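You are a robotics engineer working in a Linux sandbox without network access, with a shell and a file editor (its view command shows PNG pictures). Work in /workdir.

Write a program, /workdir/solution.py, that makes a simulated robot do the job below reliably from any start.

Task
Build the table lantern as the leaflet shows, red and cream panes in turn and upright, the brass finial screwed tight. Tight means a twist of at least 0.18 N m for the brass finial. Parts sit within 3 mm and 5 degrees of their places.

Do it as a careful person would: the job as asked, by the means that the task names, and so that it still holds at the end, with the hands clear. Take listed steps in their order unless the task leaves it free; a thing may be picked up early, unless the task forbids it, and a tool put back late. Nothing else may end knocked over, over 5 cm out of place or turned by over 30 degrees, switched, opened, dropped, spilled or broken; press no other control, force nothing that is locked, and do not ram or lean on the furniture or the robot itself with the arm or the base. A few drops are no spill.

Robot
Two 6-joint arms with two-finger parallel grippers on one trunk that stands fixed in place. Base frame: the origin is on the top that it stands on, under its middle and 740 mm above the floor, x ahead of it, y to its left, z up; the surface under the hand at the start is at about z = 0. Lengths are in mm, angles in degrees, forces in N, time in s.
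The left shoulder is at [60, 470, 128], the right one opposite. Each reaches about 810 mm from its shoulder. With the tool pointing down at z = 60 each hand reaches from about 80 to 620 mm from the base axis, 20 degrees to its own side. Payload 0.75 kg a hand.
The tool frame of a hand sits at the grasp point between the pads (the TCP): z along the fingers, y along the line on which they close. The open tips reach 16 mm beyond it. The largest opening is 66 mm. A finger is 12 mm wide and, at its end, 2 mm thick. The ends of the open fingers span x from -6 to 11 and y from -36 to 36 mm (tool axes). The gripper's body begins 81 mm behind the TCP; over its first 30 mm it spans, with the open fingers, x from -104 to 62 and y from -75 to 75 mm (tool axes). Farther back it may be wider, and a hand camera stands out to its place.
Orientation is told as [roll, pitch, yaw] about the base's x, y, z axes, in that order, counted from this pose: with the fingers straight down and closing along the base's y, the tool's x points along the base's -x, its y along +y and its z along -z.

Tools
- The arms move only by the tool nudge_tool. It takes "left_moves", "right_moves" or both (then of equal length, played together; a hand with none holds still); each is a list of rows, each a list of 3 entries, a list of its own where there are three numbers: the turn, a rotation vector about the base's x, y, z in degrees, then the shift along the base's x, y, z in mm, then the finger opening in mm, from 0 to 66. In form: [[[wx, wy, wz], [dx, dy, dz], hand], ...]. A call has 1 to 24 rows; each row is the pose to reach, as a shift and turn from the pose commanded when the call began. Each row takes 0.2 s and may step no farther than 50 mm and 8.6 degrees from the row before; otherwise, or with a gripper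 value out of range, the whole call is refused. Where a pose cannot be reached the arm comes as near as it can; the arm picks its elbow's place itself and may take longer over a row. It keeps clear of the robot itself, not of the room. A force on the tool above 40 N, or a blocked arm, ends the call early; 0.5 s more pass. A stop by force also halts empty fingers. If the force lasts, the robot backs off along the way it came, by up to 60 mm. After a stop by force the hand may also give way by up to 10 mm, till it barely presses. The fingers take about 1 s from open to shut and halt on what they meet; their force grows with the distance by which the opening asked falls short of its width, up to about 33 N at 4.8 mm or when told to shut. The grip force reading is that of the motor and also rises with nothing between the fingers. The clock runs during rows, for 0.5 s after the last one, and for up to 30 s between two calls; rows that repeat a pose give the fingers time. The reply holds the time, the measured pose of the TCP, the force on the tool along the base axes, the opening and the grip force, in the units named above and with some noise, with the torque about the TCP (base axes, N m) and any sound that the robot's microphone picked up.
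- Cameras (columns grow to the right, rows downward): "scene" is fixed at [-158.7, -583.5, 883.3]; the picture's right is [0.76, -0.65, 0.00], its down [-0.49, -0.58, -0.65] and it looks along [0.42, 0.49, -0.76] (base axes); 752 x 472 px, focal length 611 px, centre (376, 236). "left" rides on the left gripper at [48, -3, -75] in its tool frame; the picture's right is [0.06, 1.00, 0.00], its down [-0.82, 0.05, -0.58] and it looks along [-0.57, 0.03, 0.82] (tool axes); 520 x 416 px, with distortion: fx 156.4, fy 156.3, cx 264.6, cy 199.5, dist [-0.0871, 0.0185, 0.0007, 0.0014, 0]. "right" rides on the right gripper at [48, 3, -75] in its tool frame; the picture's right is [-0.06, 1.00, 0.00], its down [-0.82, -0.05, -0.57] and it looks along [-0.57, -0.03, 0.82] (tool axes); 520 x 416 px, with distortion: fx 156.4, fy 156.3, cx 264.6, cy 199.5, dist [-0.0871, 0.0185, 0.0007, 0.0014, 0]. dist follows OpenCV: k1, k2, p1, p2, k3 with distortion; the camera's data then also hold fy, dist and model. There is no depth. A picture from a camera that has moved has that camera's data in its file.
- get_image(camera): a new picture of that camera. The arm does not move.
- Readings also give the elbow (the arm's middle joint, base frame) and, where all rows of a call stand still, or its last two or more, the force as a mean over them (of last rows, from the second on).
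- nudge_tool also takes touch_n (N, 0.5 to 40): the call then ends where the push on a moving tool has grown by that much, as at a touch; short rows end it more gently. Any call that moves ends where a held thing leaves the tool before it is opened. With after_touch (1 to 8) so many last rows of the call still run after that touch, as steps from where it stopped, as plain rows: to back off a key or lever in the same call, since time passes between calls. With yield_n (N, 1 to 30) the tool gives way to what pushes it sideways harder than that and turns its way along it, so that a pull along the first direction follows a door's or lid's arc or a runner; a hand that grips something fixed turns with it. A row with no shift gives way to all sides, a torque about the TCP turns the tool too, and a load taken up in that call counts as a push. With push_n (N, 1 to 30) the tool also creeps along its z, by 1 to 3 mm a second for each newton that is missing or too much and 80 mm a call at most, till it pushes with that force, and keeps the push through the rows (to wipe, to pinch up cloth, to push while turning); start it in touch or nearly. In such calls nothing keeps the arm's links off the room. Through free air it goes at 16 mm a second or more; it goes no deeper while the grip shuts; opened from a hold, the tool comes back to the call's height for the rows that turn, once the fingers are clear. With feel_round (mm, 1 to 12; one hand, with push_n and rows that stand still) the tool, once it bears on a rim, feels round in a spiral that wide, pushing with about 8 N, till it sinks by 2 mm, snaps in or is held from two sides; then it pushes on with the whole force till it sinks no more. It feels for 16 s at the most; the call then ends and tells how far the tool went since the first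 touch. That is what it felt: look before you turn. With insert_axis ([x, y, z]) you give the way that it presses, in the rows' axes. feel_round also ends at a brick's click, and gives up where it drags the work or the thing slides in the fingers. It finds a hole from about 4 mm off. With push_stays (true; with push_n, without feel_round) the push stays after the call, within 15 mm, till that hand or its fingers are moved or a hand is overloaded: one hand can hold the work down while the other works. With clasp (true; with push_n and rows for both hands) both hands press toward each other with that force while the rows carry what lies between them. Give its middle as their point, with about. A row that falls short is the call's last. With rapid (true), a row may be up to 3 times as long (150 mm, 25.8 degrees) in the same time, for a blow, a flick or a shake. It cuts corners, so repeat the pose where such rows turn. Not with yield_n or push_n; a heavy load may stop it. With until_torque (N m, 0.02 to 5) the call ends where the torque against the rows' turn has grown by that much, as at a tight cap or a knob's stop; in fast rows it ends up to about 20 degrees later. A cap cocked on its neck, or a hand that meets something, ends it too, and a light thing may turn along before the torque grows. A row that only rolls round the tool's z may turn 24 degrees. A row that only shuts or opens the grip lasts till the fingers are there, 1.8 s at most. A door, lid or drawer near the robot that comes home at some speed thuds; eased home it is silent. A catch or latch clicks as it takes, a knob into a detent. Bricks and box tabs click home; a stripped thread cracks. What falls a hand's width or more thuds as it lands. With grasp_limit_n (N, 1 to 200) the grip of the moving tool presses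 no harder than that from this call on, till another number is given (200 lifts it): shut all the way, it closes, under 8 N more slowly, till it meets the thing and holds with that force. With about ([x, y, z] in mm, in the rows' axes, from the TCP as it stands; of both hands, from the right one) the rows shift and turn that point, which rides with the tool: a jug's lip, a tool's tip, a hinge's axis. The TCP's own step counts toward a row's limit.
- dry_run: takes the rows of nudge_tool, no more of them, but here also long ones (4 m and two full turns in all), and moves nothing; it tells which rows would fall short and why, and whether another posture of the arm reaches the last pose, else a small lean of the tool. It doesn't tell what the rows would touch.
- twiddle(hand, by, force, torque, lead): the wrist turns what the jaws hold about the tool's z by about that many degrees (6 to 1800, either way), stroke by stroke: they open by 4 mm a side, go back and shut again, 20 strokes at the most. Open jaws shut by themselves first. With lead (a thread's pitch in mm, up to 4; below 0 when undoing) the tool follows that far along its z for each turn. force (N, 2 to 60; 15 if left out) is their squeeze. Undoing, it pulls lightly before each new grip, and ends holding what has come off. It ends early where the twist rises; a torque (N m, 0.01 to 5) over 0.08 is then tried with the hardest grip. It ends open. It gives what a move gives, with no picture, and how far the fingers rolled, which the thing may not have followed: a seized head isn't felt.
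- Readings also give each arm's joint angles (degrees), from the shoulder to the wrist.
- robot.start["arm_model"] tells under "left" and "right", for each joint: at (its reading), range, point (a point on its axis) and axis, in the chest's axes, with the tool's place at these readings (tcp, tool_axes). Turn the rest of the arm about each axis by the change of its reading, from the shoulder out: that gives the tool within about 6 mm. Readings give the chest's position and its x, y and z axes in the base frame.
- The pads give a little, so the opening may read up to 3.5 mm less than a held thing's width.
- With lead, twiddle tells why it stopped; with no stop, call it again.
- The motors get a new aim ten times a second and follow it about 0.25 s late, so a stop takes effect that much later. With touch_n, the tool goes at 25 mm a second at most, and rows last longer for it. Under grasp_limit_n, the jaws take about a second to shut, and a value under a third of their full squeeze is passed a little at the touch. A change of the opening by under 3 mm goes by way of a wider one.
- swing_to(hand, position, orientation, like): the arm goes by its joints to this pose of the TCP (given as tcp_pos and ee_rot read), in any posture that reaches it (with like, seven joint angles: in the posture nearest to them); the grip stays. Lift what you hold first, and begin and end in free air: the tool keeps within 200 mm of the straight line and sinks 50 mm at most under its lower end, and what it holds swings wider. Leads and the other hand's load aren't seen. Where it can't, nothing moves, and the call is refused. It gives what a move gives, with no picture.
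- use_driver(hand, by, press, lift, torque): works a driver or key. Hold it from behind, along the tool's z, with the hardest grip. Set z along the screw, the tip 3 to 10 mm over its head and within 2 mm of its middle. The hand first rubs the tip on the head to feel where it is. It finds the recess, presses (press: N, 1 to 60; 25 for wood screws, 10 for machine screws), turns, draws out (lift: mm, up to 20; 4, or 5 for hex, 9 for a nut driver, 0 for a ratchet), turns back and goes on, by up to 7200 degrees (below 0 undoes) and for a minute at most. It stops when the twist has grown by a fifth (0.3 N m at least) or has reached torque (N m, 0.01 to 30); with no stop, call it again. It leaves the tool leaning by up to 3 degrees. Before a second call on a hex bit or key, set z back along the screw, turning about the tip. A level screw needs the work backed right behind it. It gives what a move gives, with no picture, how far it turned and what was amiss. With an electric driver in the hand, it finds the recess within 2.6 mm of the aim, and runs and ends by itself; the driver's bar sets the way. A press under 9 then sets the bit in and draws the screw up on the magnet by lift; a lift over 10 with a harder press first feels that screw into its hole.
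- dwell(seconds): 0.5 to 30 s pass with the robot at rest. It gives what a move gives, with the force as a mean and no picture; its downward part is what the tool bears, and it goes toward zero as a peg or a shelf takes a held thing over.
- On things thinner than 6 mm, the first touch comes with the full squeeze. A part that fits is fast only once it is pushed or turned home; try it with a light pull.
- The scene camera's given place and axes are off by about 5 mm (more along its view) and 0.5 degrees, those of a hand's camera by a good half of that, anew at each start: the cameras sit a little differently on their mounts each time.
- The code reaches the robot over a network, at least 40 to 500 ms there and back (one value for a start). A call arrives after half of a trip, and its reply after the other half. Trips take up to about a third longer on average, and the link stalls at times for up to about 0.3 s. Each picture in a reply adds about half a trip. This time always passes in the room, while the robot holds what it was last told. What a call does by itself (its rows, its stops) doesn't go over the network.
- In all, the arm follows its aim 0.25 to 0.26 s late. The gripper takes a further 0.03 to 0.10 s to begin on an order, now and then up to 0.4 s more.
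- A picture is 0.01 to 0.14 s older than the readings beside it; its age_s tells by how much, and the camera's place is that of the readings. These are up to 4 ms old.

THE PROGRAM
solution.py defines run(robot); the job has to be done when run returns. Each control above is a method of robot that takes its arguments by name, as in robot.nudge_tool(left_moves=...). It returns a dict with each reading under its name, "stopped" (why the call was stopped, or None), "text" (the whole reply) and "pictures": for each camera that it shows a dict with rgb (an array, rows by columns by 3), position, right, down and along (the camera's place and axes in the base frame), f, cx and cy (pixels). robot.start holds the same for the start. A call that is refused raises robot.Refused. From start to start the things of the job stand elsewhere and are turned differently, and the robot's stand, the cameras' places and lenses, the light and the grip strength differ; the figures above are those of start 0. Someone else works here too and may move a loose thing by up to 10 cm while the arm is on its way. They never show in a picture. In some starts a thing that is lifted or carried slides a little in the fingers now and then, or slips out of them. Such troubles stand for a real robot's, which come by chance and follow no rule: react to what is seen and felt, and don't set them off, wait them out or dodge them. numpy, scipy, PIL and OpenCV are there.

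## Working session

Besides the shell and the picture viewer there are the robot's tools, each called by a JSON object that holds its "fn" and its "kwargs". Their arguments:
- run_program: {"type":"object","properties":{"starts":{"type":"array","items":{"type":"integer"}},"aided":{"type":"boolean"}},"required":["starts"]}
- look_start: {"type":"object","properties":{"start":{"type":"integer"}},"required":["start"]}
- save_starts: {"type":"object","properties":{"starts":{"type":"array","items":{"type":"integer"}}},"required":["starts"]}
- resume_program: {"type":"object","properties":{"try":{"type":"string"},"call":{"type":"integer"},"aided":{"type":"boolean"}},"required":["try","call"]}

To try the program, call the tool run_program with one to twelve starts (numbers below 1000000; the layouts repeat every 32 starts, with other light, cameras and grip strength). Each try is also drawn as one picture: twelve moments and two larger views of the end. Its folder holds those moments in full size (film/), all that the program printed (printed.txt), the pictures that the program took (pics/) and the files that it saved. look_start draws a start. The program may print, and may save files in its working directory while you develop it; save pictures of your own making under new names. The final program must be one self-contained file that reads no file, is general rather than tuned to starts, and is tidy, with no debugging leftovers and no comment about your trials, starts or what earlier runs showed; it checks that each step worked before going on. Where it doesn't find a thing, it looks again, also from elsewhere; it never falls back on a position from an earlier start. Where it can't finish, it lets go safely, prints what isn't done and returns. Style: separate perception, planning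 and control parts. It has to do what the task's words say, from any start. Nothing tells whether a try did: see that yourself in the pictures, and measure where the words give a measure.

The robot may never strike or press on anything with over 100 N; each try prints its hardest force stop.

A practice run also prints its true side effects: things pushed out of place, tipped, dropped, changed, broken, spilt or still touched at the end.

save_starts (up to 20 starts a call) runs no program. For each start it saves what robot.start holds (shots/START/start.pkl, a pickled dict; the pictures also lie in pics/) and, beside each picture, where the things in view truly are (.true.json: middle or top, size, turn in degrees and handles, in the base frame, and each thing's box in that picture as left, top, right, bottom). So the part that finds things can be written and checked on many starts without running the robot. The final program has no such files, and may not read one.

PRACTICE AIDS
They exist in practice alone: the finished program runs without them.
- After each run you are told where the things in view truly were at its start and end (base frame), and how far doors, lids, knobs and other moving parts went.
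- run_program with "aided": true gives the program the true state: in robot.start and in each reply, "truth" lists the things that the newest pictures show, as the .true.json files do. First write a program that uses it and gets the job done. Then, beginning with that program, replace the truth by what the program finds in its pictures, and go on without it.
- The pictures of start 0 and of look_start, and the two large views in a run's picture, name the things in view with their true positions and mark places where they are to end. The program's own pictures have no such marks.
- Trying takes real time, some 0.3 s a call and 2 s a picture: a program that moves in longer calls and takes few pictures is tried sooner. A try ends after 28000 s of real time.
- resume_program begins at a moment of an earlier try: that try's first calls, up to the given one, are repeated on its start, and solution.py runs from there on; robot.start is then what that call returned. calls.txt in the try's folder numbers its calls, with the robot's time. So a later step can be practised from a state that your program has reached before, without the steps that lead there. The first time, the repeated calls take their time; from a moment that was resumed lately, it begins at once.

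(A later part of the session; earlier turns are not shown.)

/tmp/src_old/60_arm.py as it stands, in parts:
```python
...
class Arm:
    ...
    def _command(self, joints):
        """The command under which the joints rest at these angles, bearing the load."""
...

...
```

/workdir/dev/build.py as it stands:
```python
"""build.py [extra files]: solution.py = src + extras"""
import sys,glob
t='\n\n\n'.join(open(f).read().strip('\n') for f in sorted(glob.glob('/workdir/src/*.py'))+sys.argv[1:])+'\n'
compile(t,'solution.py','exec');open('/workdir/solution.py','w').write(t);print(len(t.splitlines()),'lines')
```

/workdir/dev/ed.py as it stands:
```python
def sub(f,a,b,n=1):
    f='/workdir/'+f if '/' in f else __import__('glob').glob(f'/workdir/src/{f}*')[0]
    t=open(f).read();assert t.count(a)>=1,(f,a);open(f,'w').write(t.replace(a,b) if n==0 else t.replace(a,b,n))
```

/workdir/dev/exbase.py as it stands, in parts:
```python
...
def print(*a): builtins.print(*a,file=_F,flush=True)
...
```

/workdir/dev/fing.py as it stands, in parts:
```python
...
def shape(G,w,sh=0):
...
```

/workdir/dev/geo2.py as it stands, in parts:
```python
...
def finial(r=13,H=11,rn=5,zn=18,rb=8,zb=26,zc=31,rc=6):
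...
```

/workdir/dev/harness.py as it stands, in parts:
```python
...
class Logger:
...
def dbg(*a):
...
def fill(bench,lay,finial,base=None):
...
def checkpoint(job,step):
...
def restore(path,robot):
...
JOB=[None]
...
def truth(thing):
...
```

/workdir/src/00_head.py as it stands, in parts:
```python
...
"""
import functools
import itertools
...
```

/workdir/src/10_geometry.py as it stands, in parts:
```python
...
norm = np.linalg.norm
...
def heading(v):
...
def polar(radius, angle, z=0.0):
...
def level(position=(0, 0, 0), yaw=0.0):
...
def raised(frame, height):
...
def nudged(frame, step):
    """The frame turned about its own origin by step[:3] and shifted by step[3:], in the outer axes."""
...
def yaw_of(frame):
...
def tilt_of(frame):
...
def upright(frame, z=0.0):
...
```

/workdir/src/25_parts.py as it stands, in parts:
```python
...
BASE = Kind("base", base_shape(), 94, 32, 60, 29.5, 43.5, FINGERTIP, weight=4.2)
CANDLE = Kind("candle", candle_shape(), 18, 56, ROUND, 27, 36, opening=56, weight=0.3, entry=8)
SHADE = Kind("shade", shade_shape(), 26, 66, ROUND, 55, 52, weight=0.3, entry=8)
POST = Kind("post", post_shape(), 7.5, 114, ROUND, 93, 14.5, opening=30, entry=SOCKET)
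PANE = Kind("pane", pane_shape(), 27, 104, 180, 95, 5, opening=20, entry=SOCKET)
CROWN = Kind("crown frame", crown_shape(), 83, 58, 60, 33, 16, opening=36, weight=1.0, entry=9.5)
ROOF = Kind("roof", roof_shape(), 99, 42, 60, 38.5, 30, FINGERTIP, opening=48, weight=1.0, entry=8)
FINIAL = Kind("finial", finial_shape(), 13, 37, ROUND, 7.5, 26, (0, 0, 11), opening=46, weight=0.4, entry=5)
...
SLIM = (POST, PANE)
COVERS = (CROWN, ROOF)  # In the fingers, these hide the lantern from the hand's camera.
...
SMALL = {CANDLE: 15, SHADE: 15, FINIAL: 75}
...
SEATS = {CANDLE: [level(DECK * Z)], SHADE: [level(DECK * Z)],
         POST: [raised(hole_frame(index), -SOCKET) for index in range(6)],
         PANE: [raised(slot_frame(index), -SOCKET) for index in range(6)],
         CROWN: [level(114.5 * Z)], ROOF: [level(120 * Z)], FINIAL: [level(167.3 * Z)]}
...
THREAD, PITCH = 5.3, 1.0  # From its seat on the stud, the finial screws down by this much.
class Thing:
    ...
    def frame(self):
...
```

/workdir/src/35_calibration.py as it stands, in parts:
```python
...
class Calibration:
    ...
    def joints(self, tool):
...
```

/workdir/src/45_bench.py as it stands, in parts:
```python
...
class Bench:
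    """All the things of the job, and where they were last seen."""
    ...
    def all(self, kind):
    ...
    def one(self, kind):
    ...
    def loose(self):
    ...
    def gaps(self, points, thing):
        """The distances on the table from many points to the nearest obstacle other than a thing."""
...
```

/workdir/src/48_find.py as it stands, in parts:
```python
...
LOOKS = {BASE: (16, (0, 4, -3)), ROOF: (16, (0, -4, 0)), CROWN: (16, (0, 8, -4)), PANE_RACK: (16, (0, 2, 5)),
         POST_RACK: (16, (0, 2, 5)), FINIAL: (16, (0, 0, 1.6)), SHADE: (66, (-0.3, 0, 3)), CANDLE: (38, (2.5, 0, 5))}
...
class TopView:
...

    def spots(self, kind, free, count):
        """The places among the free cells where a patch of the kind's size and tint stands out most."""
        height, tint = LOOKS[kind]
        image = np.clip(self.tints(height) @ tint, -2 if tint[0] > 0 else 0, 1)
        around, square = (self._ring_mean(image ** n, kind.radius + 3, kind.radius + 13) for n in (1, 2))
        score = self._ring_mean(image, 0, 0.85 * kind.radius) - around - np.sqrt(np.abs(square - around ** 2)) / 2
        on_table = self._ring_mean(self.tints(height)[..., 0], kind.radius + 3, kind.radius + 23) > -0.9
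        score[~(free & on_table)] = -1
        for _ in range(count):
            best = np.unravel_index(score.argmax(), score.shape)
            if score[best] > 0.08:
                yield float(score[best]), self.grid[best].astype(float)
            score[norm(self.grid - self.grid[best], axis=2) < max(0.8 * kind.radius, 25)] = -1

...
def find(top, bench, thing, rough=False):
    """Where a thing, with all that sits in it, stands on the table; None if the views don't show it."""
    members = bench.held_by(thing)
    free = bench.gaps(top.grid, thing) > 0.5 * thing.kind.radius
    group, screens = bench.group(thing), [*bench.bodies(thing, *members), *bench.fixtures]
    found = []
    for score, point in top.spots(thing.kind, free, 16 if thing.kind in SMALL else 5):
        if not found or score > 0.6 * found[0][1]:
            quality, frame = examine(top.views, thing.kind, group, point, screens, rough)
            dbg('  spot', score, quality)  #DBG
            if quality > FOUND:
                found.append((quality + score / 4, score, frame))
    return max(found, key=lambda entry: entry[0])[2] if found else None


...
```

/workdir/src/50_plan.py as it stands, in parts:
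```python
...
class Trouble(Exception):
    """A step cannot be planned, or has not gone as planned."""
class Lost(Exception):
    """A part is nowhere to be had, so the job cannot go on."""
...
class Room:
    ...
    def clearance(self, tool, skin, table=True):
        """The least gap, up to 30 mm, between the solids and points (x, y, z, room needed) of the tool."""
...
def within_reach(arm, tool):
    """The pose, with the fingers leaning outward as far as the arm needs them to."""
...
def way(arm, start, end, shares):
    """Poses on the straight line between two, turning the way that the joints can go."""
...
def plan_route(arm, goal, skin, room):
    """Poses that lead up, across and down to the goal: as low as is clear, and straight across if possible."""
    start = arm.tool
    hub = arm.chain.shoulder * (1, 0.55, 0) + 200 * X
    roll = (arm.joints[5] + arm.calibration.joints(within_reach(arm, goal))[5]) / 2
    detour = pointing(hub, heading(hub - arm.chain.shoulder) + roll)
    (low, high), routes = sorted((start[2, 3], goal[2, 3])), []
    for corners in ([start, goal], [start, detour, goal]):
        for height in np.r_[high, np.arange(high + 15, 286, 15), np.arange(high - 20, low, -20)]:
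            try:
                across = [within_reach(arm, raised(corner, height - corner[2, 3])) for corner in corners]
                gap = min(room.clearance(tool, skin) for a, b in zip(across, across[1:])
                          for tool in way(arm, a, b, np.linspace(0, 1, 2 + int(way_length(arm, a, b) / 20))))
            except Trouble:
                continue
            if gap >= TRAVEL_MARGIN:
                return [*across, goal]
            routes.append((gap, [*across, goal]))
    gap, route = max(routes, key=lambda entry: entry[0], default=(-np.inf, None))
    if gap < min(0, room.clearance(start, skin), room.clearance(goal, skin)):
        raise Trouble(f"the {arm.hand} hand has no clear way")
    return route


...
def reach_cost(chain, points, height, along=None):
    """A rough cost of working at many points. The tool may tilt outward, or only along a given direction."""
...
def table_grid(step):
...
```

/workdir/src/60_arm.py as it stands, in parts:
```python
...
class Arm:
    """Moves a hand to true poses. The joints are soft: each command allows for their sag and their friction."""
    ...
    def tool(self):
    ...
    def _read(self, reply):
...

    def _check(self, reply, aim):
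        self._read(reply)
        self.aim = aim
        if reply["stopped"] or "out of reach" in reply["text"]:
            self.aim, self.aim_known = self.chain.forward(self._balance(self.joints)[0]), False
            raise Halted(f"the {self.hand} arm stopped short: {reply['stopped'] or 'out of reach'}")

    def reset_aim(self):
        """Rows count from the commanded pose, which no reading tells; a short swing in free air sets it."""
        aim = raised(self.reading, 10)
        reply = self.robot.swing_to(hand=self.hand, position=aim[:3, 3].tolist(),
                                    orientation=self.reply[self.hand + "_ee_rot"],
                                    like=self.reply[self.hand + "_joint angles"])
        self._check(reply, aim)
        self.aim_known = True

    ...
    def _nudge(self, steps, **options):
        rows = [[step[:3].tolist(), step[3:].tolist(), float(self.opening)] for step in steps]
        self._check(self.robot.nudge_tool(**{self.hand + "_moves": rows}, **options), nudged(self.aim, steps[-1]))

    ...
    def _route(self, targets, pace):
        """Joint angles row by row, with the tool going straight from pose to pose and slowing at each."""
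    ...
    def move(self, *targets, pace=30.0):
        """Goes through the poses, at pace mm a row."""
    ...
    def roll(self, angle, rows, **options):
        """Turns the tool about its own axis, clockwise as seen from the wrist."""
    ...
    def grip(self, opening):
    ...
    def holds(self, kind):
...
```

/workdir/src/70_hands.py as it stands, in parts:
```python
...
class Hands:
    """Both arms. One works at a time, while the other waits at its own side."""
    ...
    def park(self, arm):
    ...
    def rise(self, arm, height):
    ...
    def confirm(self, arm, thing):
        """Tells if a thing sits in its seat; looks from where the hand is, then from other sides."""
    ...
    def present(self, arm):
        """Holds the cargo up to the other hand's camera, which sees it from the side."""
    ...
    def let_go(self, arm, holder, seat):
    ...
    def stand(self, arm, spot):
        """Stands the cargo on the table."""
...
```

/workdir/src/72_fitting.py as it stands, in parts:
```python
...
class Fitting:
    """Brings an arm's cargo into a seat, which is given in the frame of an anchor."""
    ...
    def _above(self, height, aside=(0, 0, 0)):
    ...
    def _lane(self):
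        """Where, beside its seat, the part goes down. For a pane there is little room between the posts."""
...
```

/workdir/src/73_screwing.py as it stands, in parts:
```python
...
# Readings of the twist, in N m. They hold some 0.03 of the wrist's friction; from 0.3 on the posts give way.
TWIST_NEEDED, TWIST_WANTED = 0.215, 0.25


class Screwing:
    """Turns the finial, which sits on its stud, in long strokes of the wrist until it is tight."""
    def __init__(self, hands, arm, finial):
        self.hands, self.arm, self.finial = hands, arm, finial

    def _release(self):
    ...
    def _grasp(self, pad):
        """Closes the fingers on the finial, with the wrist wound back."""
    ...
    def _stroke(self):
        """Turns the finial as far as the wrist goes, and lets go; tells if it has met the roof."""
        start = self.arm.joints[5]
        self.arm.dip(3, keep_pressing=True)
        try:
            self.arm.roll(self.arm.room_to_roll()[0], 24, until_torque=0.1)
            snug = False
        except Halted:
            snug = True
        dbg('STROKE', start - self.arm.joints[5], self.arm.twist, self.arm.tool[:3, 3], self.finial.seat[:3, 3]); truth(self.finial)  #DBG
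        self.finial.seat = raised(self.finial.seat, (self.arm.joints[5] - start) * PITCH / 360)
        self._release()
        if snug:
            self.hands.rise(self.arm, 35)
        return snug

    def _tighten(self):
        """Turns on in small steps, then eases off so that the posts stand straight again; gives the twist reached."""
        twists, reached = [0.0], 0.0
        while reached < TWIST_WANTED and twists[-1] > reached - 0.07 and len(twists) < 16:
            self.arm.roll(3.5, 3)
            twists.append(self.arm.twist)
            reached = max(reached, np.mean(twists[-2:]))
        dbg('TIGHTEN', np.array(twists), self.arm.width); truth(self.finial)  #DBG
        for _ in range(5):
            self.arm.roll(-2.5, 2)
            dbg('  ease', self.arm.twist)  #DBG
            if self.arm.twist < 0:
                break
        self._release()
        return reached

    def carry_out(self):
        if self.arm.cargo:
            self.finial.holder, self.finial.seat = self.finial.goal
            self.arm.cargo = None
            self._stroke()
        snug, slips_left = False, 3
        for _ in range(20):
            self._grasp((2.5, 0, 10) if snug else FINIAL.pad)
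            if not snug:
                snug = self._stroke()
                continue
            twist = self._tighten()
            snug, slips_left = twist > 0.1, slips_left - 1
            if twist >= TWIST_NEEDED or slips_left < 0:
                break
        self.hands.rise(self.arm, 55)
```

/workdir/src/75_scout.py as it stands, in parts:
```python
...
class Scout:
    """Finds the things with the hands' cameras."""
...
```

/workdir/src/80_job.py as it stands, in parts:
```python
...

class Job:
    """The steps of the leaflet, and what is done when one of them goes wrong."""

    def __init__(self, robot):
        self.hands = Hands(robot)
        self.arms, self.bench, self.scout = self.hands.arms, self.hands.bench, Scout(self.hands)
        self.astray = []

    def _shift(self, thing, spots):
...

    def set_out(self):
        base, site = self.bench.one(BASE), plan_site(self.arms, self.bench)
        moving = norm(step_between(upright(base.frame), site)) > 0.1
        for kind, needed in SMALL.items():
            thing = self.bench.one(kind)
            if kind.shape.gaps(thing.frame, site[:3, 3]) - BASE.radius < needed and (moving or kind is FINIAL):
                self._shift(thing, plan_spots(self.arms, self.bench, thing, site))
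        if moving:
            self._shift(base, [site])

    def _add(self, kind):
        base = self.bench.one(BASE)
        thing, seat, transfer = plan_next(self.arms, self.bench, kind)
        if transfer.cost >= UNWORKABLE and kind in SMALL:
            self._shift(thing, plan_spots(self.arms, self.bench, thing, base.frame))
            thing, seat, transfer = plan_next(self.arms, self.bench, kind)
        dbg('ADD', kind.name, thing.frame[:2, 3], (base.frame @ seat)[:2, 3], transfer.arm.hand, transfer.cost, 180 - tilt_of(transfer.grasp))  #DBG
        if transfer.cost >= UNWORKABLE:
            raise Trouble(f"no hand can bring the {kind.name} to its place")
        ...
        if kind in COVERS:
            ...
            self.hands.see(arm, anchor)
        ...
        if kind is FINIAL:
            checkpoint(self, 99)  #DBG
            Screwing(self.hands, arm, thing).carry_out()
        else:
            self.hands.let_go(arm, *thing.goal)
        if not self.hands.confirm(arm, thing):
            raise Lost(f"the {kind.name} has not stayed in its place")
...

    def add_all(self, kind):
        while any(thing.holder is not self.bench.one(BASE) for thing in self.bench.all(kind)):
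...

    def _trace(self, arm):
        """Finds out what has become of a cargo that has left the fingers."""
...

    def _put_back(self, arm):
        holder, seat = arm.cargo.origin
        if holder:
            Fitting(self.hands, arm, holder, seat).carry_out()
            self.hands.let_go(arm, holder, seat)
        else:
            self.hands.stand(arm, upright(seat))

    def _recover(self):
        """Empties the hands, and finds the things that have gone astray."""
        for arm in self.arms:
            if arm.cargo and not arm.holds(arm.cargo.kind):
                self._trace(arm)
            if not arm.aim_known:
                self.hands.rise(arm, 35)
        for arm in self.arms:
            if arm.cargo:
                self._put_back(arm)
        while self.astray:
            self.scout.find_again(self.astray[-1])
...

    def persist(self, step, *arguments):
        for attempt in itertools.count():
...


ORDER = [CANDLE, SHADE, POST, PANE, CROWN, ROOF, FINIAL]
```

```bash
cd /workdir/dev; cat > /tmp/e.py <<'EOF'
from ed import sub
sub('00_','import functools','import contextlib\nimport functools')
sub('73_','''TWIST_NEEDED, TWIST_WANTED = 0.215, 0.25
''','''TWIST_SNUG, TWIST_NEEDED, TWIST_WANTED = 0.1, 0.215, 0.25
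FIRM_PAD = (2.5, 0, 10)  # Here the fingers pass on the most twist.
''')
sub('73_','until_torque=0.1)','until_torque=TWIST_SNUG)')
sub('73_','''        twists, reached = [0.0], 0.0
        while reached < TWIST_WANTED and twists[-1] > reached - 0.07 and len(twists) < 16:
            self.arm.roll(3.5, 3)
            twists.append(self.arm.twist)
            reached = max(reached, np.mean(twists[-2:]))
''','''        twists, reached = [0.0], 0.0
        for _ in range(15):
            self.arm.roll(3.5, 3)
            twists.append(self.arm.twist)
            gain = np.mean(twists[-2:]) - reached
            reached += max(gain, 0)
            if reached >= TWIST_WANTED or gain < (0 if reached >= TWIST_NEEDED else -0.05):
                break
''')
t=open('/workdir/src/73_screwing.py').read()
t=t[:t.index('    def carry_out')]+'''    def begin(self):
        """Lets go of the finial after a first stroke, in which the thread takes."""
        self.finial.holder, self.finial.seat = self.finial.goal
        self.arm.cargo = None
        self._stroke()

    def finish(self):
        """Goes on until the finial is tight, or the fingers have slipped on it several times."""
        snug, slips_left = False, 4
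        for _ in range(20):
            self._grasp(FIRM_PAD if snug else FINIAL.pad)
            if snug:
                twist = self._tighten()
                self.twist, snug = max(self.twist, twist), twist > TWIST_SNUG
                slips_left -= snug
            else:
                snug = self._stroke()
            if self.twist >= TWIST_NEEDED or not slips_left:
                break
        self.hands.rise(self.arm, 55)
'''
open('/workdir/src/73_screwing.py','w').write(t)
sub('73_','''        self.hands, self.arm, self.finial = hands, arm, finial
''','''        self.hands, self.arm, self.finial, self.twist = hands, arm, finial, 0.0
''')
sub('80_','''class Job:''','''ORDER = [CANDLE, SHADE, POST, PANE, CROWN, ROOF, FINIAL]


class Job:''')
sub('80_','''        self.astray = []
''','''        self.astray, self.screwing = [], None
''')
sub('80_','''            checkpoint(self, 99)  #DBG
            Screwing(self.hands, arm, thing).carry_out()
        else:
            self.hands.let_go(arm, *thing.goal)
        if not''','''            self.screwing = Screwing(self.hands, arm, thing)
            self.screwing.begin()
            return
        self.hands.let_go(arm, *thing.goal)
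        if not''')
t=open('/workdir/src/80_job.py').read()
t=t[:t.rindex('\n\nORDER = ')]+'''
    def _inspect(self):
        for kind in (ROOF, FINIAL):
            if not self.hands.confirm(self.screwing.arm, self.bench.one(kind)):
                raise Lost(f"the {kind.name} has not stayed in its place")
            dbg('INSPECT', kind.name, self.bench.one(kind).frame[2, 3], tilt_of(self.bench.one(kind).frame)); truth(self.bench.one(kind))  #DBG

    def carry_out(self, first=-1):
        if first < 0:
            self._persist(self.scout.take_stock)
            checkpoint(self, 0)  #DBG
        if first < 1:
            self._persist(self._set_out)
        for kind in ORDER:
            self._persist(self._add_all, kind)
        checkpoint(self, 99)  #DBG
        self._persist(self.screwing.finish)
        self._persist(self._inspect)

    def stand_clear(self):
        """Empties the hands and parks them, as far as that can be done."""
        for step in (self._free, self._put_back, self._put_aside, self.hands.park):
            for arm in self.arms:
                with contextlib.suppress(Trouble, Lost):
                    step(arm)

    def shortcomings(self):
        """Names what is not as the leaflet shows it."""
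        base = self.bench.one(BASE)
        for kind in ORDER:
            height = SEATS[kind][0][2, 3] - THREAD * (kind is FINIAL)
            seated = [thing for thing in self.bench.all(kind) if thing.holder is base
                      and abs(thing.frame[2, 3] - height) < 3 and tilt_of(thing.frame) < 5]
            if len(seated) < len(SEATS[kind]):
                yield f"{kind.name}: {len(seated)} of {len(SEATS[kind])} in place"
        if not self.screwing or self.screwing.twist < TWIST_NEEDED:
            yield "finial: not felt to be tight"


def run(robot):
    job = Job(robot)
    try:
        job.carry_out()
    except (Trouble, Lost) as trouble:
        print(f"Stopped, because {trouble}.")
    job.stand_clear()
    shortcomings = "; ".join(job.shortcomings())
    print(f"Not done. {shortcomings}." if shortcomings else "The lantern is built.")
'''
t=t.replace('def set_out','def _set_out').replace('def add_all','def _add_all').replace('def persist','def _persist')
open('/workdir/src/80_job.py','w').write(t)
sub('80_','''    def _put_back(self, arm):
        holder, seat = arm.cargo.origin
        if holder:
            Fitting(self.hands, arm, holder, seat).carry_out()
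            self.hands.let_go(arm, holder, seat)
        else:
            self.hands.stand(arm, upright(seat))

    def _recover(self):
        """Empties the hands, and finds the things that have gone astray."""
        for arm in self.arms:
            if arm.cargo and not arm.holds(arm.cargo.kind):
                self._trace(arm)
            if not arm.aim_known:
                self.hands.rise(arm, 35)
        for arm in self.arms:
            if arm.cargo:
                self._put_back(arm)
''','''    def _free(self, arm):
        """Makes an arm ready to move again, after it has lost its cargo or stopped short."""
        if arm.cargo and not arm.holds(arm.cargo.kind):
            self._trace(arm)
        if not arm.aim_known:
            self.hands.rise(arm, 35)

    def _put_back(self, arm):
        if arm.cargo:
            holder, seat = arm.cargo.origin
            if holder:
                Fitting(self.hands, arm, holder, seat).carry_out()
                self.hands.let_go(arm, holder, seat)
            else:
                self.hands.stand(arm, upright(seat))

    def _put_aside(self, arm):
        if arm.cargo:
            points = table_grid(20)
            cost = reach_cost(arm.chain, points, 100) - np.minimum(self.bench.gaps(points, arm.cargo), 150) / 20
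            self.hands.stand(arm, level(points[cost.argmin()], yaw_of(arm.cargo.frame)))

    def _recover(self):
        """Empties the hands, and finds the things that have gone astray."""
        for step in (self._free, self._put_back):
            for arm in self.arms:
                step(arm)
''')
sub('60_','''    def _check(self, reply, aim):
        self._read(reply)
''','''    def _command(self, control, aim, **arguments):
        """Calls a control of the robot that leaves this pose commanded."""
        try:
            reply = control(**arguments)
        except self.robot.Refused as refusal:
            raise Trouble(f"a move of the {self.hand} arm was refused: {refusal}") from refusal
        self._read(reply)
''')
sub('60_','''        reply = self.robot.swing_to(hand=self.hand, position=aim[:3, 3].tolist(),
                                    orientation=self.reply[self.hand + "_ee_rot"],
                                    like=self.reply[self.hand + "_joint angles"])
        self._check(reply, aim)
''','''        self._command(self.robot.swing_to, aim, hand=self.hand, position=aim[:3, 3].tolist(),
                      orientation=self.reply[self.hand + "_ee_rot"], like=self.reply[self.hand + "_joint angles"])
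''')
sub('60_','''        self._check(self.robot.nudge_tool(**{self.hand + "_moves": rows}, **options), nudged(self.aim, steps[-1]))''',
'''        self._command(self.robot.nudge_tool, nudged(self.aim, steps[-1]), **{self.hand + "_moves": rows}, **options)''')
sub('48_','''    def spots(self, kind, free, count):
        """The places among the free cells where a patch of the kind's size and tint stands out most."""
        height, tint = LOOKS[kind]
''','''    def spots(self, kind, foot, free, count):
        """The free cells where a patch of the kind's size and tint stands out most, with its foot at this height."""
        height, tint = foot + LOOKS[kind][0], LOOKS[kind][1]
''')
sub('48_','''    found = []
    for score, point in top.spots(thing.kind, free, 16 if thing.kind in SMALL else 5):''','''    found, roofed = [], any(member.kind is ROOF for member in members)
    kind, foot = (ROOF, SEATS[ROOF][0][2, 3]) if roofed else (thing.kind, 0)
    for score, point in top.spots(kind, foot, free, 16 if kind in SMALL else 5):''')
EOF
python /tmp/e.py 2>&1 || (cd /workdir/dev; PYTHONPATH=. python /tmp/e.py)
```

```text
Traceback (most recent call last):
  File "/tmp/e.py", line 1, in <module>
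    from ed import sub
ModuleNotFoundError: No module named 'ed'
```

```bash
cd /workdir/dev; cat > /tmp/e.py <<'EOF'
from ed import sub
sub('80_','''    def carry_out(self, first=-1):
        if first < 0:
            self._persist(self.scout.take_stock)
            checkpoint(self, 0)  #DBG
        if first < 1:
            self._persist(self._set_out)
''','''    def carry_out(self):
        self._persist(self.scout.take_stock)
        checkpoint(self, 0)  #DBG
        self._persist(self._set_out)
''')
sub('80_','''    job = Job(robot)
''','''    job = Job(robot)
    JOB[0] = job  #DBG
''')
EOF
PYTHONPATH=. python /tmp/e.py
cat > main.py <<'EOF'
_run=run;_Job=Job
def run(robot):
    robot=Logger(robot)
    if 'arm_model' not in robot.start or robot.start['time_s']>1:
        job,step=restore(open('/workdir/dev/resume.txt').read().strip(),robot)
        Scout.take_stock=lambda s:None
        if step: Job._set_out=lambda s:None
        Job.__init__=lambda s,r:s.__dict__.update(job.__dict__)
    try: _run(robot)
    except Exception as e: dbg(_tb.format_exc());print('CRASH',repr(e))
    import resource;dbg('MEM',resource.getrusage(0).ru_maxrss//1024,'CPU',_t.process_time())
EOF
sed -i 's/^_run=run;_Job=Job/_run=run/' main.py
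cat > simplan.py <<'EOF'
from lib import *
import lib
LAY=pickle.load(open('dev/lay.pkl','rb'));st=pickle.load(open('shots/0/start.pkl','rb'))
class R: start=st
out=[]
def d(*a):
    if a[0]=='ADD': out.append(f'{a[1][:2]}{a[4][0].upper()}{a[6]:.0f}'+(f'({a[5]:.0f})' if a[5]>5 else ''))
    if a[0]=='SHIFT': out.append(f'>{a[1][:2]}{a[3][0].upper()}{a[5]:.0f}{a[2].astype(int)}')
    if a[0]=='TROUBLE': raise Lost('TROUBLE '+str(a[1]))
lib.dbg=d
def mv(s,*t,pace=30):
    r=np.array(s._route(t,pace));lo,hi=s.chain.limits.T
    if (r<lo).any() or (r>hi).any() or np.abs(np.diff(r,axis=0)).max()>20: out.append('LIMIT!')
    s.joints=r[-1]
Arm.move=mv;Arm.settle=lambda s,t,*a,**k:mv(s,t);Arm.dip=lambda s,d,keep_pressing=0:mv(s,raised(s.tool,-min(d,4.5) if not(d==5 and s.cargo and s.cargo.kind in COVERS and abs(s.cargo.frame[2,3]-SEATS[s.cargo.kind][0][2,3])<2) else 0))
lib.truth=lib.checkpoint=lambda *a:None;Bench.track=Bench.has_stayed=lambda *a,**k:True;Arm.look=Arm.relax=Hands.overview=Bench.track_side=lambda *s:None
def ra(s): s.aim_known=True
def gr(s,o): s.opening=o;s.width=o or 6
Arm.grip=gr;Hands.see=Hands.watch=lambda *a:None;Arm.holds=lambda *a:True;Arm.reset_aim=ra;Scout.take_stock=lambda s:None
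def stroke(s): s.arm.grip(46);s.hands.rise(s.arm,35);return True
Screwing._stroke=stroke;Screwing._tighten=lambda s:0.3
if len(sys.argv)>4:
    ap=Fitting._approach
    def ap2(s,o):
        ap(s,o)
        if s.kind in SLIM and rng.random()<.25: s.arm.move(s._above(130,s._lane()));s.hands.present(s.arm);ap(s,o)
    Fitting._approach=ap2
rng=np.random.default_rng(int(sys.argv[3]))
for s in range(int(sys.argv[1]),int(sys.argv[2])):
    t=time.time();j=Job(R);out.clear()
    while True:
        f=rng.uniform((-50,-330),(LAY[s]['base'][0]+230,540));j.bench.things=[];fill(j.bench,LAY[s],f)
        if min(o.kind.shape.gaps(o.frame,np.r_[f,0]) for o in j.bench.loose() if o.kind is not FINIAL)>28 and norm(f)>90 and min(norm(f-[60,y]) for y in(470,-470))>160: break
    try: j.carry_out();[j.hands.park(a) for a in j.arms];ok=True
    except (Trouble,Lost) as e: out.append(str(e));ok=False
    print(s,f.astype(int),*[o for o in out if not ok or '(' in o or '>' in o or '!' in o],f'{time.time()-t:.0f}s',flush=True)
EOF
cat lib.py | head -30; cd ..; (python dev/simplan.py 0 16 1 p > /tmp/a.txt 2>&1 & python dev/simplan.py 16 32 1 p > /tmp/b.txt 2>&1; wait); cut -c1-220 /tmp/a.txt /tmp/b.txt
```

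```text
import os
os.environ['OPENBLAS_NUM_THREADS']='1'
import glob,pickle,sys,json,time
for _f in sorted(glob.glob('/workdir/src/*.py')): exec(compile(open(_f).read(),_f,'exec'))
sys.path.insert(0,'/workdir/dev')
from mont import mont
np.set_printoptions(precision=2,suppress=True,linewidth=200)
def draw(view,edges,support=None,scale=3,pad=25,full=False,gamma=0.75):
    im=(255*(view.rgb/255)**gamma).astype('u1')[...,::-1]
    P=edges.pixels if hasattr(edges,'pixels') else edges
    if full or len(P)==0: lo=np.zeros(2,int);hi=np.array(im.shape[1::-1])
    else: lo=np.maximum(P.min(0)-pad,0).astype(int);hi=(P.max(0)+pad).astype(int)
    im=im[lo[1]:hi[1],lo[0]:hi[0]]
    if scale>20: scale=scale/max(im.shape[:2])
    im=cv2.resize(im,None,fx=scale,fy=scale,interpolation=cv2.INTER_CUBIC)
    for i,p in enumerate(P):
        c=(0,255,0) if support is None or support[i]>0.3 else (255,80,255)
        cv2.circle(im,tuple(np.rint(((p-lo+.5)*scale-.5)*16).astype(int)),16,c,-1,cv2.LINE_AA,4)
    return im
def read_pose(r,h):
    a=r[h+'_ee_rot'];return level(r[h+'_tcp_pos'],a[2])@pose(turn=(0,a[1],0))@pose(turn=(a[0],0,0))@FINGERS_DOWN
def expics(run):
    L=pickle.load(open(f'/workdir/runs/{run}/log.pkl','rb'));out=[]
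    for n,a,r,c in L:
        if 'left_tcp_pos' in r: last=r
        if n=='get_image': out.append((a['camera'],r['pictures'][a['camera']],last))
    return out
def calib(make,p0,free,items,reach=(3,2,1.5,1.5),sp=3.):
    """items: [view,frame]; joint fit of geometry and poses"""
    p=dict(p0)
0 [230 496] >baL0[220 -20] 8s
1 [126  64] >fiL0[ 40 200] >baL0[190  10] 7s
2 [-26 129] >shL0[ 60 200] >baL10[200   0] 8s
3 [354 354] >baR0[210 -10] 7s
4 [ 76 226] >baL0[210 -10] 6s
5 [ 324 -116] >baL0[190  10] 7s
6 [108  36] >fiL20[260 220] >baL0[210 -10] 7s
7 [  89 -266] >baL0[210 -10] 6s
8 [   8 -153] >baL0[200  80] >fiR10[400  20] 8s
9 [-8 94] >baL0[210  10] >fiL30[260 240] 8s
10 [ 17 308] >baL0[210  20] 8s
11 [368 -16] >fiR0[ 280 -320] >baL0[240 -10] 8s
12 [448 196] >caR10[ 400 -280] >baL0[210  30] 10s
13 [377 196] >baL0[210  40] 8s
14 [ -30 -167] >baL0[260  60] >fiR0[ 120 -100] 10s
15 [ 43 137] >baL0[200 -10] 9s
16 [110  38] >fiR20[ 320 -340] >baL0[210 -20] 8s
17 [  51 -101] >baR0[220 -20] caL0 shR0 TROUBLE the right hand has no clear way 2s
18 [217 523] >baL0[180 120] 6s
19 [-29 129] >baL0[210 -10] 7s
20 [  64 -259] >baL0[210 -10] 8s
21 [403 508] >baL0[210   0] 7s
22 [148 -54] >fiR0[ 320 -340] >baL0[210 -20] 7s
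23 [474 219] >shR0[ 440 -300] >baL0[210 -10] 7s
24 [152  36] >caR0[  40 -200] >fiR0[ 380 -340] >baL0[210 -20] 8s
25 [244 468] 7s
26 [520  19] >baL0[220 -10] >fiL30[440  80] 9s
27 [325   1] >baL0[150 110] 8s
28 [436 196] >shL0[ 40 200] >baL0[200 -10] 9s
29 [324 196] >baL0[190   0] 9s
30 [ -29 -167] >baL0[210   0] 10s
31 [ 50 137] >baL0[220 -10] 10s
```

```bash
cd /workdir; cat > dev/t.py <<'EOF'
import sys
sys.argv=['x','17','18','1']
import lib
from lib import *
pr=lib.plan_route
def p2(arm,goal,skin,room):
    try: return pr(arm,goal,skin,room)
    except Trouble:
        s=arm.tool;print('start',s[:3,3],arm.joints,'goal',goal[:3,3],arm.calibration.joints(goal))
        for h in range(0,220,30):
            a=within_reach(arm,raised(s,h));b=within_reach(arm,raised(goal,a[2,3]-goal[2,3]))
            print(h,np.array([room.clearance(t,skin) for t in way(arm,a,b,np.linspace(0,1,12))]).round())
        raise
lib.plan_route=p2
exec(open('dev/simplan.py').read())
EOF
python dev/t.py
```

```text
start [ -69.5  -133.06   91.  ] [-111.03    5.99  109.56    0.     64.44   39.97] goal [211.37 -16.24 157.  ] [-71.57  24.62  69.05  -0.    86.34  -1.57]
0 [ 23.  -5. -29. -31. -30. -25. -17.   6.   6.   6.  -6.   2.]
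30 [ 21. -10. -24. -30. -27. -24. -11.  26.  30.  11.  -2.   9.]
60 [ 15. -14. -29. -29. -28. -21.  -4.  30.  30.  27.  10.  25.]
90 [ 13. -19. -29. -30. -28. -17.   4.  30.  30.  30.  30.  30.]
120 [  9. -22. -28. -30. -27. -15.  11.  30.  30.  30.  30.  30.]
150 [  4. -27. -28. -24. -24. -10.  19.  30.  30.  30.  30.  30.]
180 [  2. -29. -28. -23. -17.  -4.  26.  30.  30.  30.  30.  30.]
210 [ -4. -29. -23. -16.  -8.   4.  30.  30.  30.  30.  30.  30.]
17 [106  38] >fiR20[  40 -200] >baR0[210 -20] caL0 shR0 TROUBLE the right hand has no clear way 3s
```

```bash
cd /workdir/dev; cat > /tmp/e.py <<'EOF'
from ed import sub
sub('50_','''    (low, high), routes = sorted((start[2, 3], goal[2, 3])), []
    for corners in ([start, goal], [start, detour, goal]):
''','''    drawn_in = [level(polar(80, heading(arm.chain.shoulder - tool[:3, 3]))) @ tool for tool in (start, goal)]
    (low, high), routes = sorted((start[2, 3], goal[2, 3])), []
    for corners in ([start, goal], [start, detour, goal], [start, *drawn_in, goal]):
''')
EOF
PYTHONPATH=. python /tmp/e.py; cd ..; python dev/t.py
cat > dev/force.py <<'EOF'
_ap=Fitting._approach;_done=set()
def _ap2(s,o):
    if s.kind in SLIM and s.kind not in _done and len([t for t in s.hands.bench.all(s.kind) if t.holder is s.anchor])==2:
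        _done.add(s.kind);s.hands.present(s.arm)
    _ap(s,o)
Fitting._approach=_ap2
EOF
python dev/build.py dev/harness.py dev/force.py dev/main.py
```

```text
17 [106  38] >fiR20[  40 -200] >baR0[210 -20] 10s
2065 lines
```

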